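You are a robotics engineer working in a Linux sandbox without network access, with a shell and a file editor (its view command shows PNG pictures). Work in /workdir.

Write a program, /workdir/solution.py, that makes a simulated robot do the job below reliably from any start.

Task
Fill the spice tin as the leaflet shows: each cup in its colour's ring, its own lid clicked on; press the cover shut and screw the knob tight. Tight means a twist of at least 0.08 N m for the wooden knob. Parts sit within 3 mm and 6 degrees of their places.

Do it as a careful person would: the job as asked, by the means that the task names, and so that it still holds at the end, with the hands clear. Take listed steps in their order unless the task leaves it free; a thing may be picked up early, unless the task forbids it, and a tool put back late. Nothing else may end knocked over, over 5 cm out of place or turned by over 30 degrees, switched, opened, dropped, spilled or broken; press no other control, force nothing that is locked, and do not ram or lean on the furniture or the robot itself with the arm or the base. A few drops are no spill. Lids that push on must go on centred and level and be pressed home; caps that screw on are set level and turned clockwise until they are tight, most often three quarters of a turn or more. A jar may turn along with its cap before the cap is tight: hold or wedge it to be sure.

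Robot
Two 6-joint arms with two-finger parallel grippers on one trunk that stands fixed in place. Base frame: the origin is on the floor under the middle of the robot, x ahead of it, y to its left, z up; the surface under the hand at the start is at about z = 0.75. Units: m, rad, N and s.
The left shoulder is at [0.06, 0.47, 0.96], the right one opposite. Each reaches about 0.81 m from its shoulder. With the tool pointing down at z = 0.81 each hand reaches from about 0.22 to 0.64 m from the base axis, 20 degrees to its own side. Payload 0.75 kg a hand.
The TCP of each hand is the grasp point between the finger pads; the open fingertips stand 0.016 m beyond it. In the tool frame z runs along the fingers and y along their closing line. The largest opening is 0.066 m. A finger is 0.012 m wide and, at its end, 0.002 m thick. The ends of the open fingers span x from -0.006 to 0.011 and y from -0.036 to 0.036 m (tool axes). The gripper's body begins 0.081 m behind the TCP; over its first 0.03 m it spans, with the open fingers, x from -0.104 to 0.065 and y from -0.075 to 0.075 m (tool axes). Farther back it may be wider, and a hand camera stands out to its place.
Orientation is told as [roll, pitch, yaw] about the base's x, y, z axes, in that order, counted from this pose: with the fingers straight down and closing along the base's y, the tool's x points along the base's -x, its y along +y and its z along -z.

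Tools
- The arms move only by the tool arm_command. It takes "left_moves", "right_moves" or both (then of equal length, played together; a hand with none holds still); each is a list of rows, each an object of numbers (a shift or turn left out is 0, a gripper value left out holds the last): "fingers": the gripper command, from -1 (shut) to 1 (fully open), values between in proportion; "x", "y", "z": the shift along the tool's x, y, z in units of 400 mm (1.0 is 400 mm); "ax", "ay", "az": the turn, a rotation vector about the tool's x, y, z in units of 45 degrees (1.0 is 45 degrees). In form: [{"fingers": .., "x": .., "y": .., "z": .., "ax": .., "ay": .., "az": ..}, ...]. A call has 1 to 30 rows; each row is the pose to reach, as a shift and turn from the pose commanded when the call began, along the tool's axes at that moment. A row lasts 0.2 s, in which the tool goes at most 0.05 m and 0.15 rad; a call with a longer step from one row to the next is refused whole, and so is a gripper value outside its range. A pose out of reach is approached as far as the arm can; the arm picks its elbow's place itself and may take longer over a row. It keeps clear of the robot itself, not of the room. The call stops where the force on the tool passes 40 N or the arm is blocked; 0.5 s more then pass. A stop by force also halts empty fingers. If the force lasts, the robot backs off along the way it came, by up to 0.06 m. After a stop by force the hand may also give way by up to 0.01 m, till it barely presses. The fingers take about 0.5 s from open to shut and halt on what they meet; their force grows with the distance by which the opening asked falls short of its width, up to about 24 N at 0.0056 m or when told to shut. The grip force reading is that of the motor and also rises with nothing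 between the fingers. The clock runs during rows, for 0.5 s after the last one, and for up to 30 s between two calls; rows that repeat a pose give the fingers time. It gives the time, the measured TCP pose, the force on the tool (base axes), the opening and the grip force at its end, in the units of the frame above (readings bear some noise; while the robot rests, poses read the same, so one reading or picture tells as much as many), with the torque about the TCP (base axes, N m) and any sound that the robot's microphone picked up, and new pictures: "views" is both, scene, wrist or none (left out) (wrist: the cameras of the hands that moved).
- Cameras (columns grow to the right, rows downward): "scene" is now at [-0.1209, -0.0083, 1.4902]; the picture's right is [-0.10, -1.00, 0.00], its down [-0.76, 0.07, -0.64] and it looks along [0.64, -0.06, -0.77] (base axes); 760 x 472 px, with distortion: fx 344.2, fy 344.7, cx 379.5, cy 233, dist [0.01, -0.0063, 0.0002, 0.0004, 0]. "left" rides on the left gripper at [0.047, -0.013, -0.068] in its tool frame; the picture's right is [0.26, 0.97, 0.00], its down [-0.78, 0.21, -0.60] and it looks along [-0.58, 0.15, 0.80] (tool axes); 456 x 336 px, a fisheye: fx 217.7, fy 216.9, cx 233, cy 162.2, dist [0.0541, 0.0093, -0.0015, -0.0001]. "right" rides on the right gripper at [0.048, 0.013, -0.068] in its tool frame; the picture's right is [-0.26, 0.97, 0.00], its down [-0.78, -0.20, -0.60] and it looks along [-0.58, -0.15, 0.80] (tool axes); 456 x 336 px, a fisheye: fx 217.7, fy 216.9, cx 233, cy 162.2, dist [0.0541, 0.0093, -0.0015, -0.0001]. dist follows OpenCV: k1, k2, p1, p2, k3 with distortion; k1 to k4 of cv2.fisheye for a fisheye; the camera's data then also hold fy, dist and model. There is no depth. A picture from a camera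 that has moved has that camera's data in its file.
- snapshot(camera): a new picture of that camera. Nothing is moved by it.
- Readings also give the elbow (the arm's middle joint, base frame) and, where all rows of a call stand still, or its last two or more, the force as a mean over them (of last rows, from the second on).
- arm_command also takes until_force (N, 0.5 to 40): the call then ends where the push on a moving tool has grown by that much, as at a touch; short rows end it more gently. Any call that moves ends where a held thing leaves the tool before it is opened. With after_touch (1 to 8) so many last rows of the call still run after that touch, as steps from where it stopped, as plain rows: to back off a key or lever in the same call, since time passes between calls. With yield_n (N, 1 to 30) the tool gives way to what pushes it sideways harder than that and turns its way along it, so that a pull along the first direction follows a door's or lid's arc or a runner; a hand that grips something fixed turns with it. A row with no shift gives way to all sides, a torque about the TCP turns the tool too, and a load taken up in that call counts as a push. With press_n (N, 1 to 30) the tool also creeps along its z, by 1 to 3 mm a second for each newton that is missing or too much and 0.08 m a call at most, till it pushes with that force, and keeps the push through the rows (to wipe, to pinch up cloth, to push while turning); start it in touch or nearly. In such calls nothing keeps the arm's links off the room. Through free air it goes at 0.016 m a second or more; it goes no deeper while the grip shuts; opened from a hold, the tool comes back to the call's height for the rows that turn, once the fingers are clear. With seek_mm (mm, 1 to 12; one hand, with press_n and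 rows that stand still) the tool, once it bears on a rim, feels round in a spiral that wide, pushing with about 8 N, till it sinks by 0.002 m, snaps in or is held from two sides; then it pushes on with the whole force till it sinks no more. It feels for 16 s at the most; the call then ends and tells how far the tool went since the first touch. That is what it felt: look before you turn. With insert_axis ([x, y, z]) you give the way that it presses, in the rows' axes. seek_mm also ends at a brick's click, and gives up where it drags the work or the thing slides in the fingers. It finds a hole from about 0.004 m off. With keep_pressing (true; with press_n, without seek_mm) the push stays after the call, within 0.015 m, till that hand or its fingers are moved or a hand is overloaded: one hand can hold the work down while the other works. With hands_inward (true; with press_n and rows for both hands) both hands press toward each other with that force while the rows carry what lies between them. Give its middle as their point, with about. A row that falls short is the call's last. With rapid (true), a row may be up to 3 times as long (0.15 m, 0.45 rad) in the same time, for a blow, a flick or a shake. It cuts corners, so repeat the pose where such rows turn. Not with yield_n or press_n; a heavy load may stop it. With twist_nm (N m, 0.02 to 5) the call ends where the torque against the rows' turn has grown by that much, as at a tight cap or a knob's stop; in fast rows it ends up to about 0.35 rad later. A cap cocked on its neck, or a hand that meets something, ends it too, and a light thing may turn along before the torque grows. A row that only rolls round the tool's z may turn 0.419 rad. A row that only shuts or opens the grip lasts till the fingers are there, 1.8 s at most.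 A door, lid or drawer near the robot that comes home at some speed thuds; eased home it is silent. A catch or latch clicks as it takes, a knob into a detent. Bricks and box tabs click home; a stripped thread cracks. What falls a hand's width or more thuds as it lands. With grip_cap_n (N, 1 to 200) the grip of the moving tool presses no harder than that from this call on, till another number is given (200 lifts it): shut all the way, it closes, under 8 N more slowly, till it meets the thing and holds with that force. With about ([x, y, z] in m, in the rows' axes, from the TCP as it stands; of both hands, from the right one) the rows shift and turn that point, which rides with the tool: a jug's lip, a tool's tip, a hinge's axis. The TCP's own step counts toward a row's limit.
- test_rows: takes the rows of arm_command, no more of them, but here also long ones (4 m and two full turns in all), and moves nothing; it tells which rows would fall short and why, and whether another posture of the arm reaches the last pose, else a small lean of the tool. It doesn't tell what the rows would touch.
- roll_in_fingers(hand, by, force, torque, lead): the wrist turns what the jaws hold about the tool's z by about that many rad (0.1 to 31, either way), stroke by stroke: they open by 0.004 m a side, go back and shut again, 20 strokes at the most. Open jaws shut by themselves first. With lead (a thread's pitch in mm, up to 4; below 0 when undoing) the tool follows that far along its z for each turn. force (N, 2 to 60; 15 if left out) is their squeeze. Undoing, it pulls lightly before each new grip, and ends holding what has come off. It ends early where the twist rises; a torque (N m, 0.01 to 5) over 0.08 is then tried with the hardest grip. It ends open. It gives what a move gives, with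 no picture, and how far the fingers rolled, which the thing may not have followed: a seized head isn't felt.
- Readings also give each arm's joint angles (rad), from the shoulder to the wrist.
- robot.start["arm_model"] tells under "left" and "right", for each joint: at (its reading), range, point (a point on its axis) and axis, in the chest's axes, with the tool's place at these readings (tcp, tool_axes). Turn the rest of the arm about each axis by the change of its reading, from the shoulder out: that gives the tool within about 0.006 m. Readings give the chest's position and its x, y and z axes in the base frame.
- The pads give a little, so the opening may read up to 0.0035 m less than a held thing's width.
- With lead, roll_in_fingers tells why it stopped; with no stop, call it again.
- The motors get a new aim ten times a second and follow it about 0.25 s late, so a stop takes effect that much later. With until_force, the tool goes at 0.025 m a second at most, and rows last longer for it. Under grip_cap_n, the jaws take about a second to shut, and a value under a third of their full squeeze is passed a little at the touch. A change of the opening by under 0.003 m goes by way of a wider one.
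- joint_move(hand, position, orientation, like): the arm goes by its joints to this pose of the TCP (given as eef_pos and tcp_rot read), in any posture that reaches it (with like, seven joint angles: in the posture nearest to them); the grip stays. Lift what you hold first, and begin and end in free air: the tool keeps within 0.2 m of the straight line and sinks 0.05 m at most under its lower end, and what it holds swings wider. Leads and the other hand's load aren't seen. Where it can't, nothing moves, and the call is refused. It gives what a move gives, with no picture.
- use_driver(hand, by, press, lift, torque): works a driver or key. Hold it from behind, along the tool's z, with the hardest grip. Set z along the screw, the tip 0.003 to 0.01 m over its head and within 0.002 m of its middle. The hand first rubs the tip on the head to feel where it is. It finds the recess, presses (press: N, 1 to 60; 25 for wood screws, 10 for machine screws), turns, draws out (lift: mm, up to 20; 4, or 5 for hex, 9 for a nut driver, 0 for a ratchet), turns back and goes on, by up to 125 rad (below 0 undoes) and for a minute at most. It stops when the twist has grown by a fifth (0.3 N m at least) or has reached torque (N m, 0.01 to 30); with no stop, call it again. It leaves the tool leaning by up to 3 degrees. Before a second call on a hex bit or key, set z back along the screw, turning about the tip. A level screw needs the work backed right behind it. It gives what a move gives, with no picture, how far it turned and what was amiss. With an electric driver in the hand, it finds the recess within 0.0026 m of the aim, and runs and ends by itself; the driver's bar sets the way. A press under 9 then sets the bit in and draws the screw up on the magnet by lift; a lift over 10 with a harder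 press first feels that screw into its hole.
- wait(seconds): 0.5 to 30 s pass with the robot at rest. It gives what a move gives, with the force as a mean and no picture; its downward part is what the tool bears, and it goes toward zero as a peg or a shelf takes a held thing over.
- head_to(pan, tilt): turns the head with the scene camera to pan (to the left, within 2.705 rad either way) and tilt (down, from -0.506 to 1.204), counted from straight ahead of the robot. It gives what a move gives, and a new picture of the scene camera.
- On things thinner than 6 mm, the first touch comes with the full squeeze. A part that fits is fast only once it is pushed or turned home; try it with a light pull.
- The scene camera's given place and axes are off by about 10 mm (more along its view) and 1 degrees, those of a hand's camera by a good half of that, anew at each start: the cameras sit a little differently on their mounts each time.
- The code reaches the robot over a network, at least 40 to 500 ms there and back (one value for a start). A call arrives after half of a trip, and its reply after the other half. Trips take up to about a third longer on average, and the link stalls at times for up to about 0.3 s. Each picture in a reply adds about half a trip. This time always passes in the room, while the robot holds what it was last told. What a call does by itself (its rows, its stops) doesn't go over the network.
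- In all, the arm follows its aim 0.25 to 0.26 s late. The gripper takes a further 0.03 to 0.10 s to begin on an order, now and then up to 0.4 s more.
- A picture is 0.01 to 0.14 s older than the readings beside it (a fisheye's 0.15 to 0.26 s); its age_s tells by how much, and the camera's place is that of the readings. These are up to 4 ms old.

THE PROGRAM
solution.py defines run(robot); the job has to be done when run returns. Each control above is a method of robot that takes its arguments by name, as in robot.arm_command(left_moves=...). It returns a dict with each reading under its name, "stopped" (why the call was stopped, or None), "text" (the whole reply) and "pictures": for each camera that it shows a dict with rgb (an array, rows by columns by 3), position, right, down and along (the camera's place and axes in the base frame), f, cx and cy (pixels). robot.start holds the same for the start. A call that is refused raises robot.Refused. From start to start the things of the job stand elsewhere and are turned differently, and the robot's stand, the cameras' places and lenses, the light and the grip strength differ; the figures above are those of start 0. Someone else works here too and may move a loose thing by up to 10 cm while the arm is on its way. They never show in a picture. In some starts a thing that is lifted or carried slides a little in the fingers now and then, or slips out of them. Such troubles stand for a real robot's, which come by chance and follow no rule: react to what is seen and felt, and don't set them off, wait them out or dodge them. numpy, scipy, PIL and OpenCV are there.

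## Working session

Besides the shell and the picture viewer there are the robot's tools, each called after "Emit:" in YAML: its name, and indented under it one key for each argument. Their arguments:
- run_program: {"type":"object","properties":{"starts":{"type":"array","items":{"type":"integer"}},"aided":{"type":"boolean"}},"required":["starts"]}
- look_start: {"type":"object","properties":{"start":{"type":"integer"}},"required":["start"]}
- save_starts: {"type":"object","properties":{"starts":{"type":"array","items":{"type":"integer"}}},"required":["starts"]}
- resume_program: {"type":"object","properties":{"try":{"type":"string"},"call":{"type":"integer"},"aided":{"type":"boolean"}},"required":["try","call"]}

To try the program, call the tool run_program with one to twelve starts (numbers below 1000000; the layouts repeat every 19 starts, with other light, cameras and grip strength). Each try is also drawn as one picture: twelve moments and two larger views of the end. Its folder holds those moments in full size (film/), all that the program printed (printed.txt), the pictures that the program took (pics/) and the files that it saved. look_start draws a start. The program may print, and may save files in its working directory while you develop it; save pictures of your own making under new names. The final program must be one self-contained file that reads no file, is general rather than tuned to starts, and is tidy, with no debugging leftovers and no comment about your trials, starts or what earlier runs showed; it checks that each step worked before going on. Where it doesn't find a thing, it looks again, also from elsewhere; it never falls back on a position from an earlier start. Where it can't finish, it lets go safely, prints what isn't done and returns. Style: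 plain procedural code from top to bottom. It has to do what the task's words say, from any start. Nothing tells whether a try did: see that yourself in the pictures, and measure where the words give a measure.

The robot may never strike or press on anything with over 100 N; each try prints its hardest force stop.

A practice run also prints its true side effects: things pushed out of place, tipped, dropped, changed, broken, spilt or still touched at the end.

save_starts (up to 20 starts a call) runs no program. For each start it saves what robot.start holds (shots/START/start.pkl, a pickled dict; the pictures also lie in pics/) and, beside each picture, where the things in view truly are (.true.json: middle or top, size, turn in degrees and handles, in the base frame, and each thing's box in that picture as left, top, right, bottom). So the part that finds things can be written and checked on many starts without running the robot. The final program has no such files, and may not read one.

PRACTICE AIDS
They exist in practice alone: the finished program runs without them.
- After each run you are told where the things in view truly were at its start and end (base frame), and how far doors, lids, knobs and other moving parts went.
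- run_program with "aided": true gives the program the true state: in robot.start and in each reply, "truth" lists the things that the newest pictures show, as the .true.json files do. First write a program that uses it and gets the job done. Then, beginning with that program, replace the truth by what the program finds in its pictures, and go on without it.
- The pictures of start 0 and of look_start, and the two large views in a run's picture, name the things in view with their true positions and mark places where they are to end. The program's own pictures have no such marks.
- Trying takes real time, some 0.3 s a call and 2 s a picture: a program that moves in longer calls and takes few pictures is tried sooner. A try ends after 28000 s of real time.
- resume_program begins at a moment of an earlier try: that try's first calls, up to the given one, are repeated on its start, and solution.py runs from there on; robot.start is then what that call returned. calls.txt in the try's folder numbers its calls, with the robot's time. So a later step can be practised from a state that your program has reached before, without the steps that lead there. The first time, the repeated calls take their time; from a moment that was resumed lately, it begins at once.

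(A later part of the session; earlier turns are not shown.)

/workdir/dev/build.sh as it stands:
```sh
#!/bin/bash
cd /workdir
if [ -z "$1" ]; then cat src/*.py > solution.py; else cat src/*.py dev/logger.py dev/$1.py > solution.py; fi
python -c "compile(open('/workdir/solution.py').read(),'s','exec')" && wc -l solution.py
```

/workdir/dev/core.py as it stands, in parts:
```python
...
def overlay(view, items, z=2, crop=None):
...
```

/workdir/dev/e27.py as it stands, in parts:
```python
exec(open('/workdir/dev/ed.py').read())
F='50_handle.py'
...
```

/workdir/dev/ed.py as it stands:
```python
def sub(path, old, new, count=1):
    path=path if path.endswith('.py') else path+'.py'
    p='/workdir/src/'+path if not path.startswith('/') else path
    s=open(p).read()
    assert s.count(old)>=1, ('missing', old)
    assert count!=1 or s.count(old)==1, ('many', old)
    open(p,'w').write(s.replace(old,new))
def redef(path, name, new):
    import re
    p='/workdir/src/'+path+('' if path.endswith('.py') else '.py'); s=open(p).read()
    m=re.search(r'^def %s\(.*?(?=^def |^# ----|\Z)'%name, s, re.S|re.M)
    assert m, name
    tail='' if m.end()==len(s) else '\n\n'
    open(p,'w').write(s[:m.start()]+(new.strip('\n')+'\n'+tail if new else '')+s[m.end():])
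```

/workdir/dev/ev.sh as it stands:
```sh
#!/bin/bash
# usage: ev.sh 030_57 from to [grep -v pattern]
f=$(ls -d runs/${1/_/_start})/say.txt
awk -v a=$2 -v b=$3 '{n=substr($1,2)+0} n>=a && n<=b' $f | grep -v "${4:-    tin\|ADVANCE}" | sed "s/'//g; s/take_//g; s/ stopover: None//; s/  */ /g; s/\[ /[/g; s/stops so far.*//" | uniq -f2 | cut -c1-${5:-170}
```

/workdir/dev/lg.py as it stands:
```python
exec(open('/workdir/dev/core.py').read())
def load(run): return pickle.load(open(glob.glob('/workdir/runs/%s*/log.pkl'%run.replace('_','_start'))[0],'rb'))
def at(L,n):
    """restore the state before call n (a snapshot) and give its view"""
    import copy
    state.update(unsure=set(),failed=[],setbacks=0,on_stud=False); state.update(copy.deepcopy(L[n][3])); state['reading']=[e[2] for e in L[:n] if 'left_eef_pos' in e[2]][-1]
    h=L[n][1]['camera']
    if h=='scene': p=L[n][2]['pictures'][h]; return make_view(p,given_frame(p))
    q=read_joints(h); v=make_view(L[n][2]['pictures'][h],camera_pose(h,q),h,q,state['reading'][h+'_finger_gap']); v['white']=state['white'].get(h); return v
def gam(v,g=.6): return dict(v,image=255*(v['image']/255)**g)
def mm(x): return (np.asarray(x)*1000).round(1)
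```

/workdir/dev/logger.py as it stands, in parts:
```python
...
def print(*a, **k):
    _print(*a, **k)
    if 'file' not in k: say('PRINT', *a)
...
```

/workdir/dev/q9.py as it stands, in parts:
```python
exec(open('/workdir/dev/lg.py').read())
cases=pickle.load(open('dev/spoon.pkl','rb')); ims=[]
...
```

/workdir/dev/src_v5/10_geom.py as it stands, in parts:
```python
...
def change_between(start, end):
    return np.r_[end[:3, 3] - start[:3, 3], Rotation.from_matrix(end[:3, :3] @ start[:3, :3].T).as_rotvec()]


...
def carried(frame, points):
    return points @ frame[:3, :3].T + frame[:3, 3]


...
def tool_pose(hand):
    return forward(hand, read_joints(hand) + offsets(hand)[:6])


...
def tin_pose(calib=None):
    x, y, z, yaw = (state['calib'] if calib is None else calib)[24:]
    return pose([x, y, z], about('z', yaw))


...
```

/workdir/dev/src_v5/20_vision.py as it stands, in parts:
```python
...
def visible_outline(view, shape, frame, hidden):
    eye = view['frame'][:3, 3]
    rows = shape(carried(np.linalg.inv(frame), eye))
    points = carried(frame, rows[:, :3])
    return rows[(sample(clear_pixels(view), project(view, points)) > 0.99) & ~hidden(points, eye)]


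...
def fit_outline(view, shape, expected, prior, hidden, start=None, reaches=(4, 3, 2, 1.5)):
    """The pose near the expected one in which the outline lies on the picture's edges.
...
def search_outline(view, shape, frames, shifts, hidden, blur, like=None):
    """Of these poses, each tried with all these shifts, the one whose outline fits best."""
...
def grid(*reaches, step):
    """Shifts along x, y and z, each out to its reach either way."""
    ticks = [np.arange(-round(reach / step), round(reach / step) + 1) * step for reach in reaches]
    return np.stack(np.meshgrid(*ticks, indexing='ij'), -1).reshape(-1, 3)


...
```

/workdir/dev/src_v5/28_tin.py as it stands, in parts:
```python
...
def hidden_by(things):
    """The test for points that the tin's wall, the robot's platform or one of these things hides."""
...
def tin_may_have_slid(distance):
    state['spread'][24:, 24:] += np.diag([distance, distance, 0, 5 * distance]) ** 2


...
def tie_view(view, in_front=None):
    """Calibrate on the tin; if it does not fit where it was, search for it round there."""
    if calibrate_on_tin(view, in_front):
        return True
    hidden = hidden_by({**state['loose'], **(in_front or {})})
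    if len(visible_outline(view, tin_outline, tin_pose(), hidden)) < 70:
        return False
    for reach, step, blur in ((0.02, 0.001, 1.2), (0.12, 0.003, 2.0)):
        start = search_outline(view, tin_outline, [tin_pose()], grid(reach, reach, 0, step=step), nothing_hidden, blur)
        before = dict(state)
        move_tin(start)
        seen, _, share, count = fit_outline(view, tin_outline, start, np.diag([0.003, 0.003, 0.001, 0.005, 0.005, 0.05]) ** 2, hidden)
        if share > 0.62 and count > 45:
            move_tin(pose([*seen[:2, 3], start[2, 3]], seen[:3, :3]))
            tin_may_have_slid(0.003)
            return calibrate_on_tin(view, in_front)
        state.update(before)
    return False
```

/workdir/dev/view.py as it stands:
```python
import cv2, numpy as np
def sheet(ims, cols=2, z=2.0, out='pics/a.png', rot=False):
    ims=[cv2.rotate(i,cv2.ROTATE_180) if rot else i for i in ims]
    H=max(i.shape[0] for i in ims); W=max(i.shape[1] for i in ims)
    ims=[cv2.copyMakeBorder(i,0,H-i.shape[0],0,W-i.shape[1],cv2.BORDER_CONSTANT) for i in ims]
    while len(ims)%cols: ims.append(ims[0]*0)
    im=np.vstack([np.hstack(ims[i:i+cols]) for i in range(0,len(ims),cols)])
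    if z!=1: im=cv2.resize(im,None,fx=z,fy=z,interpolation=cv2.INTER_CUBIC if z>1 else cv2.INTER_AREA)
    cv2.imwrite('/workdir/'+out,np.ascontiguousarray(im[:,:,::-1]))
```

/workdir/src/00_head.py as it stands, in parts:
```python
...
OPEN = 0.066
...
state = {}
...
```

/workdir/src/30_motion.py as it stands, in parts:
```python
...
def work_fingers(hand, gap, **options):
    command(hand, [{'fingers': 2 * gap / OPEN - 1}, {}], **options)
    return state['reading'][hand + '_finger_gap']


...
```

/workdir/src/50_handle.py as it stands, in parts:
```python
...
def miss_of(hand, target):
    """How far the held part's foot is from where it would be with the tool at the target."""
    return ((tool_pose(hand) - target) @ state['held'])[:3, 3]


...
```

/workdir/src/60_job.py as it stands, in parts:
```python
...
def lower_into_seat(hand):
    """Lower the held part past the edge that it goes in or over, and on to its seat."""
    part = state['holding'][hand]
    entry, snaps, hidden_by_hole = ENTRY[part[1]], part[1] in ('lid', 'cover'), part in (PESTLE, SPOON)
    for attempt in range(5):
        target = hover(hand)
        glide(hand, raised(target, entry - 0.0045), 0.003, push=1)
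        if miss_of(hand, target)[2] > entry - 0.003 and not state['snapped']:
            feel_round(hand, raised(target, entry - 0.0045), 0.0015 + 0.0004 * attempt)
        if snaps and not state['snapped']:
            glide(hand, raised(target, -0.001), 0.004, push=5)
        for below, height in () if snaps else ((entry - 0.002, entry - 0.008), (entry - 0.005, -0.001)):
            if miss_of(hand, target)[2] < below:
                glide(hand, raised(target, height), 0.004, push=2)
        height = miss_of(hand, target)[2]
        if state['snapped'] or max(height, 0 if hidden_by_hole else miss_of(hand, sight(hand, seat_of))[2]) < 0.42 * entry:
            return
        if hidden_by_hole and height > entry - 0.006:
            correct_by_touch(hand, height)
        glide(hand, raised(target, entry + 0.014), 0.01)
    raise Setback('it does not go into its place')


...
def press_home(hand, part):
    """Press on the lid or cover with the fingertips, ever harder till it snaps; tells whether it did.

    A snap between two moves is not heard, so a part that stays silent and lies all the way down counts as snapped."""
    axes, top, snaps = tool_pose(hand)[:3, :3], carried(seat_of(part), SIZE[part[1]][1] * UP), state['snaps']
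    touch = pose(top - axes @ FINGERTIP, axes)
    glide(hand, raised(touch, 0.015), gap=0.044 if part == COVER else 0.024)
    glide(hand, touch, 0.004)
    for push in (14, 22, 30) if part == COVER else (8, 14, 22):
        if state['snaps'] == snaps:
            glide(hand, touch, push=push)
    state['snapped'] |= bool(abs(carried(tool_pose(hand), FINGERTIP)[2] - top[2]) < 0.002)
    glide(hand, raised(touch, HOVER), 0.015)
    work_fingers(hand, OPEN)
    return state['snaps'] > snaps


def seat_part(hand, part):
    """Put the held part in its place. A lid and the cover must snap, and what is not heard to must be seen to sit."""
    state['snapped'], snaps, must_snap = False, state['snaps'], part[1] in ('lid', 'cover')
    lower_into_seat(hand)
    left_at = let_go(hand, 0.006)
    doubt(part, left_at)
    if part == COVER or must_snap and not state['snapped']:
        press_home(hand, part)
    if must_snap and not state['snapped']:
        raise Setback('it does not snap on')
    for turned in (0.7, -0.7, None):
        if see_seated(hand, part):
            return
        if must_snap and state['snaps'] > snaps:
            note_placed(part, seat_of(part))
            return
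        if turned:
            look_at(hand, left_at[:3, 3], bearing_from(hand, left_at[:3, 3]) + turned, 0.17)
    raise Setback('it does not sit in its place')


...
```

```bash
cd /workdir; ls runs | tail -8; dev/ev.sh 034_100 0 2000 "ADVANCE" 170 | tail -60; cat dev/core.py
```

```text
032_start110
032_start111
032_start112
032_start113
032_start97
032_start99
033_start97
034_start100
[528 1038] PRESSED green-lid True
[529 1038] tin right False 0.42 208 [-1.2 0.1 -1.9 -1.5 0.7 -0. ] at [448.5 -59.1 780.2]
[529 1038] SEATED green-lid 0.62 58 seat [-3.2 -0.3 -0.1] tilt [-0.9 -1.6] snapped True
[529 1038] PLAN blue-lid {hand: left, lean: 0.1, cost: 0.58, yaw: -1.44, leave_yaw: -0.79,}
[530 1045] travel right [0.32 -0.47 1. ] room 46.2 err [1.2 0.4 -0.8 8. -2.9 1.2]
[531 1049] travel left [0.437 0.338 0.828] room 49.1 err [-1.9 0.1 -2.2 -1. 6.9 -4.5]
[532 1049] locate blue-lid True 0.92 0.92 0.91 0.92 0.92 0.92 0.92 0.91 moved [3. 1.9 0.2] tilt [1.2 1. ] vs truth [11.4 -4.5 1.2] 0
[537 1058] grasped blue-lid tool [439.6 341.3 777.6] F [3.23, 0.26, 3.54] T [-0.02, 0.17, -0.12] gap 51.8
[539 1060] in hand blue-lid KEPT 0.99/0.99 77 slid [-0.8 0.1 0.9 2.1 -8.7 -0.2] near [-0.7 0. 0.8 1.4 -4. -0.2] gap 51.8
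[539 1060] tin left True 0.60 160 [0.4 -0.1 0.4 0.2 -0.2 0. ] at [448.5 -59. 780.2]
[539 1060] held seat [47.2 366.9 33.3] tilt [5.6 6.1]
[540 1065] travel left [0.393 -0.027 0.857] room 13.8 err [-3. 2.4 3. 0.9 -0.8 -2.8]
[541 1065] in hand blue-lid KEPT 0.96/0.82 74 slid [0.6 -0.1 -1. -0.1 8.2 0.1] gap 51.8
[541 1065] tin left False 0.35 105 [0. -1.3 -0.1 0.6 0.7 -0.2] at [448.5 -59. 780.2]
[541 1065] held seat [-3. 2.4 41.4] tilt [-0.8 -0.9]
[543 1068] in hand blue-lid KEPT 0.90/0.87 70 slid [0.3 0.1 -0.5 -5.1 0.7 0.3] gap 51.8
[543 1068] tin left False 0.35 102 [-1.1 -0.8 0.6 -0.1 0. 0.6] at [448.5 -59. 780.2]
[543 1068] held seat [0. -1.5 13. ] tilt [-2.2 0.3]
[547 1074] hover blue-lid [-2.6 2.2 6.5]
[549 1076] ! arm_command heard: snap
[549 1080] FEEL blue-lid [5.0, -0.7] [-0.8 -0.1 -0.7] True tool [392.2 -27. 817.8] F [3.4, -6.0, -3.1] T [-0.06, -0.11, 0.05] gap 51.8
[549 1080] lowered blue-lid [5.0, -0.7] snapped True tool [392.2 -27. 817.8] F [3.4, -6.0, -3.1] T [-0.06, -0.11, 0.05] gap 51.8
[553 1084] tin left False 0.39 170 [-0.4 -2. -1.1 0.3 0.8 0.4] at [448.5 -59. 780.2]
[553 1084] SEATED blue-lid 0.69 58 seat [-3.3 1.4 -0.3] tilt [0.5 -1.6] snapped True
import sys, glob, pickle, json; sys.path.insert(0,'/workdir/dev')
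for _f in sorted(glob.glob('/workdir/src/*.py')): exec(compile(open(_f).read(),_f,'exec'))
from view import sheet
np.set_printoptions(precision=4, suppress=True, linewidth=170)
def overlay(view, items, z=2, crop=None):
    im=cv2.resize(view['image'].astype(np.uint8),None,fx=z,fy=z,interpolation=cv2.INTER_CUBIC)
    for pts,col in items:
        for u in project(view,pts): 
            x,y=((u+.5)*z-.5).round().astype(int)
            if 0<=x<im.shape[1]-1 and 0<=y<im.shape[0]-1: im[y:y+2,x:x+2]=col
    if crop is not None:
        c=((project(view,np.array(crop[0],float))+.5)*z).astype(int); r=crop[1]
        im=cv2.copyMakeBorder(im,r,r,r,r,cv2.BORDER_CONSTANT); c=np.clip(c,0,np.array(im.shape[1::-1])-2*r); im=im[c[1]:c[1]+2*r,c[0]:c[0]+2*r]
    return im
```

```bash
cd /workdir; cat > dev/q11.py <<'EOF'
exec(open('/workdir/dev/lg.py').read())
L=load('034_100')
ims=[]
for n in (529,541,543,553):
    v=at(L,n)
    front={}
    h=v['hand']
    if state['holding'].get(h): front={state['holding'][h]: tool_pose(h)@state['held']}
    hidden=hidden_by({**state['loose'],**front})
    rows=visible_outline(v,tin_outline,tin_pose(),hidden)
    start = search_outline(v, tin_outline, [tin_pose()], grid(.02,.02,0,step=.001), nothing_hidden, 1.2)
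    seen,_,share,count=fit_outline(v,tin_outline,start,np.diag([0.003,0.003,0.001,0.005,0.005,0.05])**2,hidden)
    print(n,len(rows),mm(change_between(tin_pose(),start)),mm(change_between(tin_pose(),seen)),share,count)
    r2=visible_outline(v,tin_outline,seen,hidden)
    ims.append(overlay(gam(v),[(carried(tin_pose(),rows[:,:3]),(255,0,0)),(carried(seen,r2[:,:3]),(0,255,0))]))
sheet(ims,2,0.8)
EOF
python dev/q11.py; dev/ev.sh 032_100 380 530 "ADVANCE\|travel\|PLAN\|in hand\|locate\|held\|grasped" 150 | tail -50
```

```text
529 564 [-3. -2.  0.  0.  0.  0.] [ -3.3  -1.8   0.1  -1.2   0.5 -20.8] 0.5571687840290381 307
541 304 [-2. -4.  0.  0.  0.  0.] [-0.3 -2.8 -0.9 -2.2  0.7 -5.2] 0.4584717607973422 138
543 291 [ 0. -2.  0.  0.  0.  0.] [ 0.  -3.1 -0.6 -2.7 -2.5 -0.7] 0.46283783783783783 137
553 514 [-1. -1.  0.  0.  0.  0.] [-0.5 -2.5 -1.5 -0.6  0.9 -1.8] 0.379110251450677 196
[393 785] hover black-lid [-0.7 1. 8.2]
[395 791] FEEL black-lid [5.7, 1.1] [0.8 -0.2 1.1] False tool [446.4 -57.5 819.3] F [5.1, -6.7, -2.8] T [-0.07, 0.0, -0.01] gap 52.3
[396 791] ! arm_command heard: snap
[396 792] lowered black-lid [5.7, 1.1, -0.5] snapped True tool [446. -56.7 817.7] F [-2.4, 3.0, 0.1] T [-0.23, -0.16, -0.06] gap 52.3
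[400 797] tin left True 0.66 251 [-1.7 1.9 -0.1 1.4 -0.7 -1.7] at [448. -59.8 780. ]
[400 797] SEATED black-lid 0.39 39 seat [1.1 -0.1 -0.1] tilt [-0.6 0.7] snapped True
[408 818] tin right False 0.00 0 [0. 0. 0. 0. 0. 0.] at [448. -59.8 780. ]
[410 824] tin right True 0.60 133 [-2.1 2. -0.1 0.5 0.3 1.1] at [448.1 -59.8 780. ]
[412 826] tin right True 0.53 114 [-1.7 2. 0.1 0.4 -0. 1.2] at [448.1 -59.7 780. ]
[414 828] tin right True 0.59 120 [-1.5 1.6 0. 0.6 -0.1 0.9] at [448.1 -59.7 780. ]
[418 834] hover yellow-lid [0. -0. 9.5]
[420 836] ! arm_command heard: snap
[420 840] FEEL yellow-lid [3.8, -0.3] [-0.2 0.4 -0.3] True tool [499. -27.6 819.9] F [-2.2, -4.1, -0.4] T [0.08, -0.11, 0.06] gap 52.2
[420 840] lowered yellow-lid [3.8, -0.3] snapped True tool [499. -27.6 819.9] F [-2.2, -4.1, -0.4] T [0.08, -0.11, 0.06] gap 52.2
[424 845] tin right True 0.67 138 [-1.7 1.5 0.3 0.7 -0. 1.2] at [448.1 -59.7 780. ]
[424 845] SEATED yellow-lid 0.58 58 seat [-0.3 -0.3 -0.4] tilt [10. 4.2] snapped True
[433 868] tin left False 0.00 0 [0. 0. 0. 0. 0. 0.] at [448.1 -59.7 780. ]
[435 873] tin left True 0.62 175 [-0.3 1. -0.7 -0.4 -1.5 -0.3] at [448.2 -59.7 779.9]
[440 881] set down tool [300.7 -0.7 822.8] F [-0.5, 0.6, -4.3] T [-0.06, -0.08, -0.1] gap 66.0
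[449 902] tin right True 0.65 218 [-0.4 1.7 -0.6 -0.6 -1. -0.4] at [448. -59.7 779.9]
[452 912] tin right True 0.66 210 [-0.6 1.9 0.8 0.3 0.4 -0.6] at [448.1 -59.7 779.9]
[454 914] tin right True 0.65 184 [-0.3 2. 0.7 0.5 0.4 -0.4] at [448.2 -59.6 779.9]
[456 916] tin right True 0.65 195 [-0.4 1.6 0.6 0.3 0.4 -0.6] at [448.3 -59.5 779.9]
[460 922] hover brown-lid [-0.8 0.1 7.7]
[462 924] ! arm_command heard: snap
[462 925] lowered brown-lid [1.9, -1.9] snapped True tool [501.6 -89.2 815.7] F [-8.9, -8.1, 5.6] T [0.18, -0.22, 0.01] gap 52.8
[466 930] tin right True 0.59 270 [-0.6 1.6 0.9 0.3 0.5 -0.5] at [448.4 -59.4 779.9]
[466 930] SEATED brown-lid 0.56 54 seat [-2.2 0. -0. ] tilt [-0. -0.3] snapped True
[475 951] tin right False 0.00 0 [0. 0. 0. 0. 0. 0.] at [448.4 -59.4 779.9]
[478 962] tin right True 0.60 118 [-0.9 1.6 0.4 -0. 0.5 -0.3] at [448.4 -59.4 779.9]
[480 964] tin right True 0.61 116 [-1.2 1.5 0.1 -0.4 1.8 -1.1] at [448.5 -59.3 779.9]
[482 966] tin right True 0.55 100 [-1. 1.6 -0.1 -0.2 1.3 -0.8] at [448.5 -59.3 779.9]
[483 968] hover red-lid [0. 0.1 11.1]
[485 970] ! arm_command heard: snap
[485 971] lowered red-lid [2.3, -0.9] snapped True tool [448.9 5. 817.5] F [2.3, 2.7, 9.9] T [-0.2, 0.09, -0.03] gap 51.8
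[489 975] tin right True 0.64 112 [-0.9 1.3 0.1 0. 0.7 -0.4] at [448.5 -59.3 780. ]
[489 975] SEATED red-lid 0.46 46 seat [-0.7 1.1 -0. ] tilt [0.3 0.7] snapped True
[497 991] tin right True 0.64 74 [-0.3 0.6 0.3 -0.6 0. 0.1] at [448.5 -59.2 780. ]
[499 995] tin right True 0.65 179 [-1. 0.7 0.4 0. -0.1 0. ] at [448.5 -59.2 780. ]
[501 997] tin right True 0.60 164 [-1.1 1. 0.3 -0.6 -0.1 -0.4] at [448.5 -59.2 780.1]
[503 1001] hover green-lid [-0.1 -0.1 9. ]
[505 1007] FEEL green-lid [3.7, 3.6] [-0.1 -0.7 3.6] False tool [446.1 -121.5 821.8] F [-3.5, -3.7, 4.2] T [0.02, 0.03, 0.07] gap 52.3
[507 1008] tin right False 0.29 81 [0.2 0.7 0.1 -0.1 0.1 0.1] at [448.5 -59.2 780.1]
[509 1011] tin right True 0.56 151 [-1.6 -0.3 0.1 0.3 -0.5 -0.1] at [448.5 -59.1 780.1]
[511 1013] tin right True 0.56 150 [-1.6 -0.1 0.1 0.3 -0.6 0.1] at [448.5 -59.1 780.2]
[515 1019] hover green-lid [-0. 0.8 9.9]
[518 1022] tin right False 0.47 131 [-1.5 -0.2 -0.3 0.7 -0.1 0.3] at [448.5 -59.1 780.2]
[518 1022] lowered green-lid [2.7, -2.4] snapped False tool [444.3 -122.9 817. ] F [1.0, 2.3, 3.8] T [-0.01, -0.13, -0.03] gap 52.3
[528 1039] PRESSED green-lid False
[528 1039] PRINT green lid: it does not sit in its place
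```

View /workdir/pics/a.png

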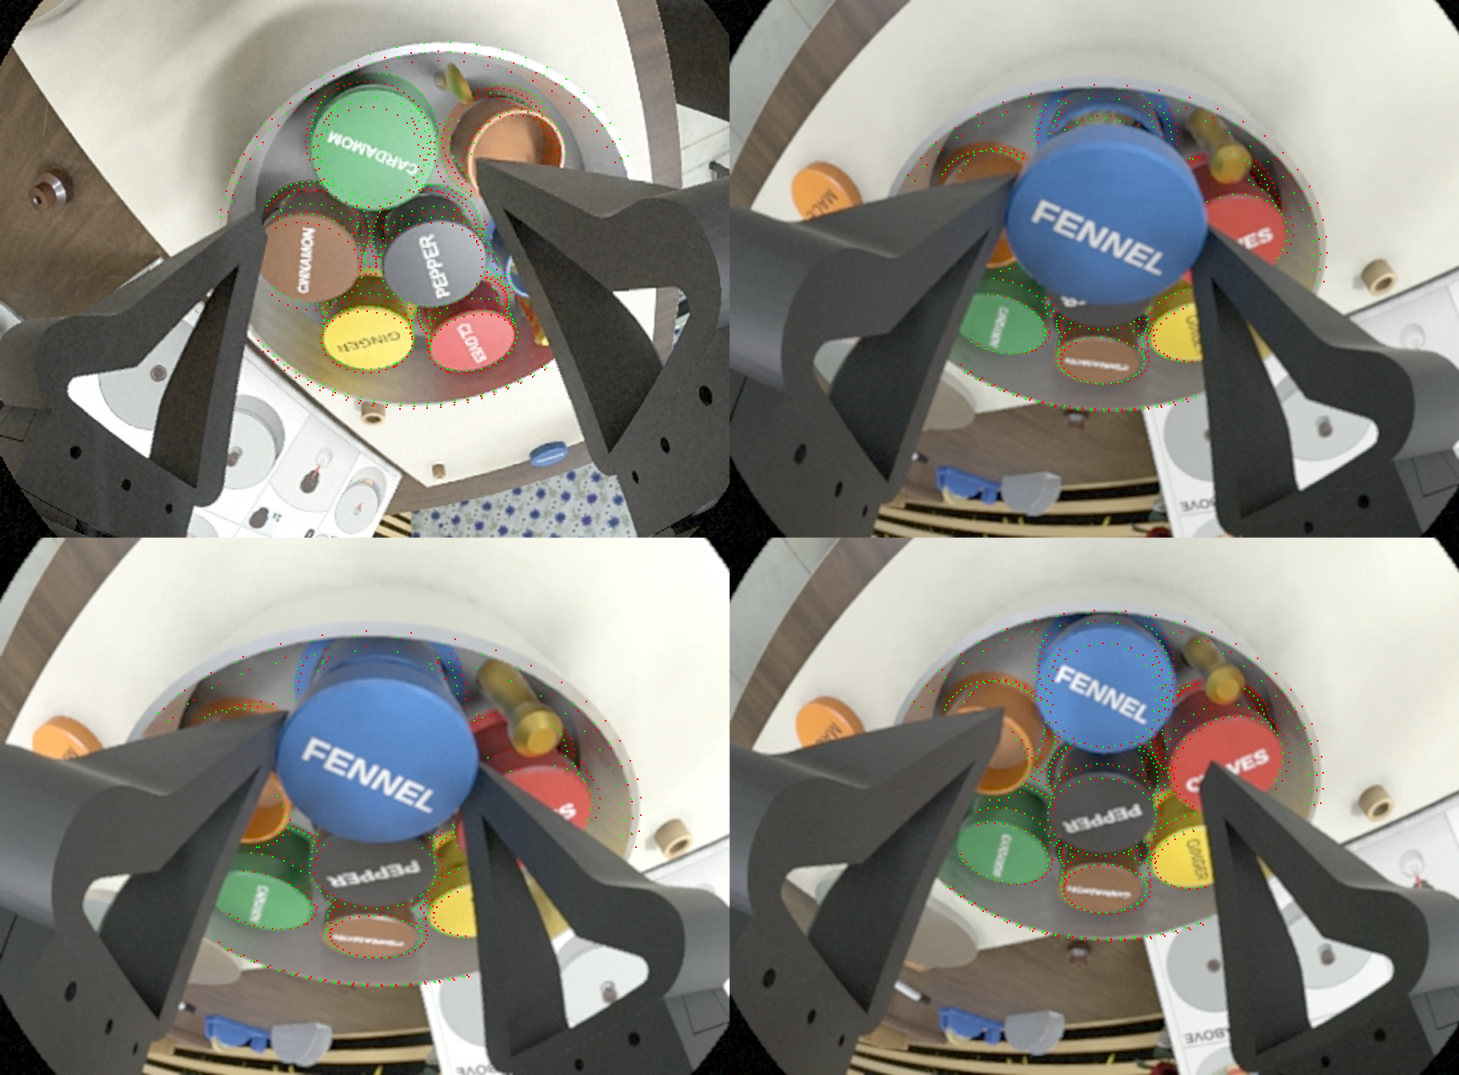

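```bash
cd /workdir; cp -r src dev/src_v6; python - <<'EOF'
exec(open('dev/ed.py').read())
sub('60_job',"entry, snaps, hidden_by_hole = ","entry, must_snap, hidden_by_hole = ")
sub('60_job',"        if snaps and not state['snapped']:","        if must_snap and not state['snapped']:")
sub('60_job',"in () if snaps else","in () if must_snap else")
sub('60_job',"        height = miss_of(hand, target)[2]\n        if state['snapped'] or","        height = miss_of(hand, target)[2]\n        tin_may_have_slid(0.001 if must_snap else 0.0004)\n        if state['snapped'] or")
sub('60_job',"    work_fingers(hand, OPEN)\n    return state['snaps'] > snaps","    work_fingers(hand, OPEN)\n    tin_may_have_slid(0.001)\n    return state['snaps'] > snaps")
sub('28_tin',"for reach, step, blur in ((0.02, 0.001, 1.2), (0.12, 0.003, 2.0)):","for reach, step, blur, enough in ((0.02, 0.001, 1.2, 0.54), (0.12, 0.003, 2.0, 0.62)):")
sub('28_tin',"if share > 0.62 and count > 45:","if share > enough and count > 45:")
EOF
dev/build.sh full
```

```text
1998 solution.py
```

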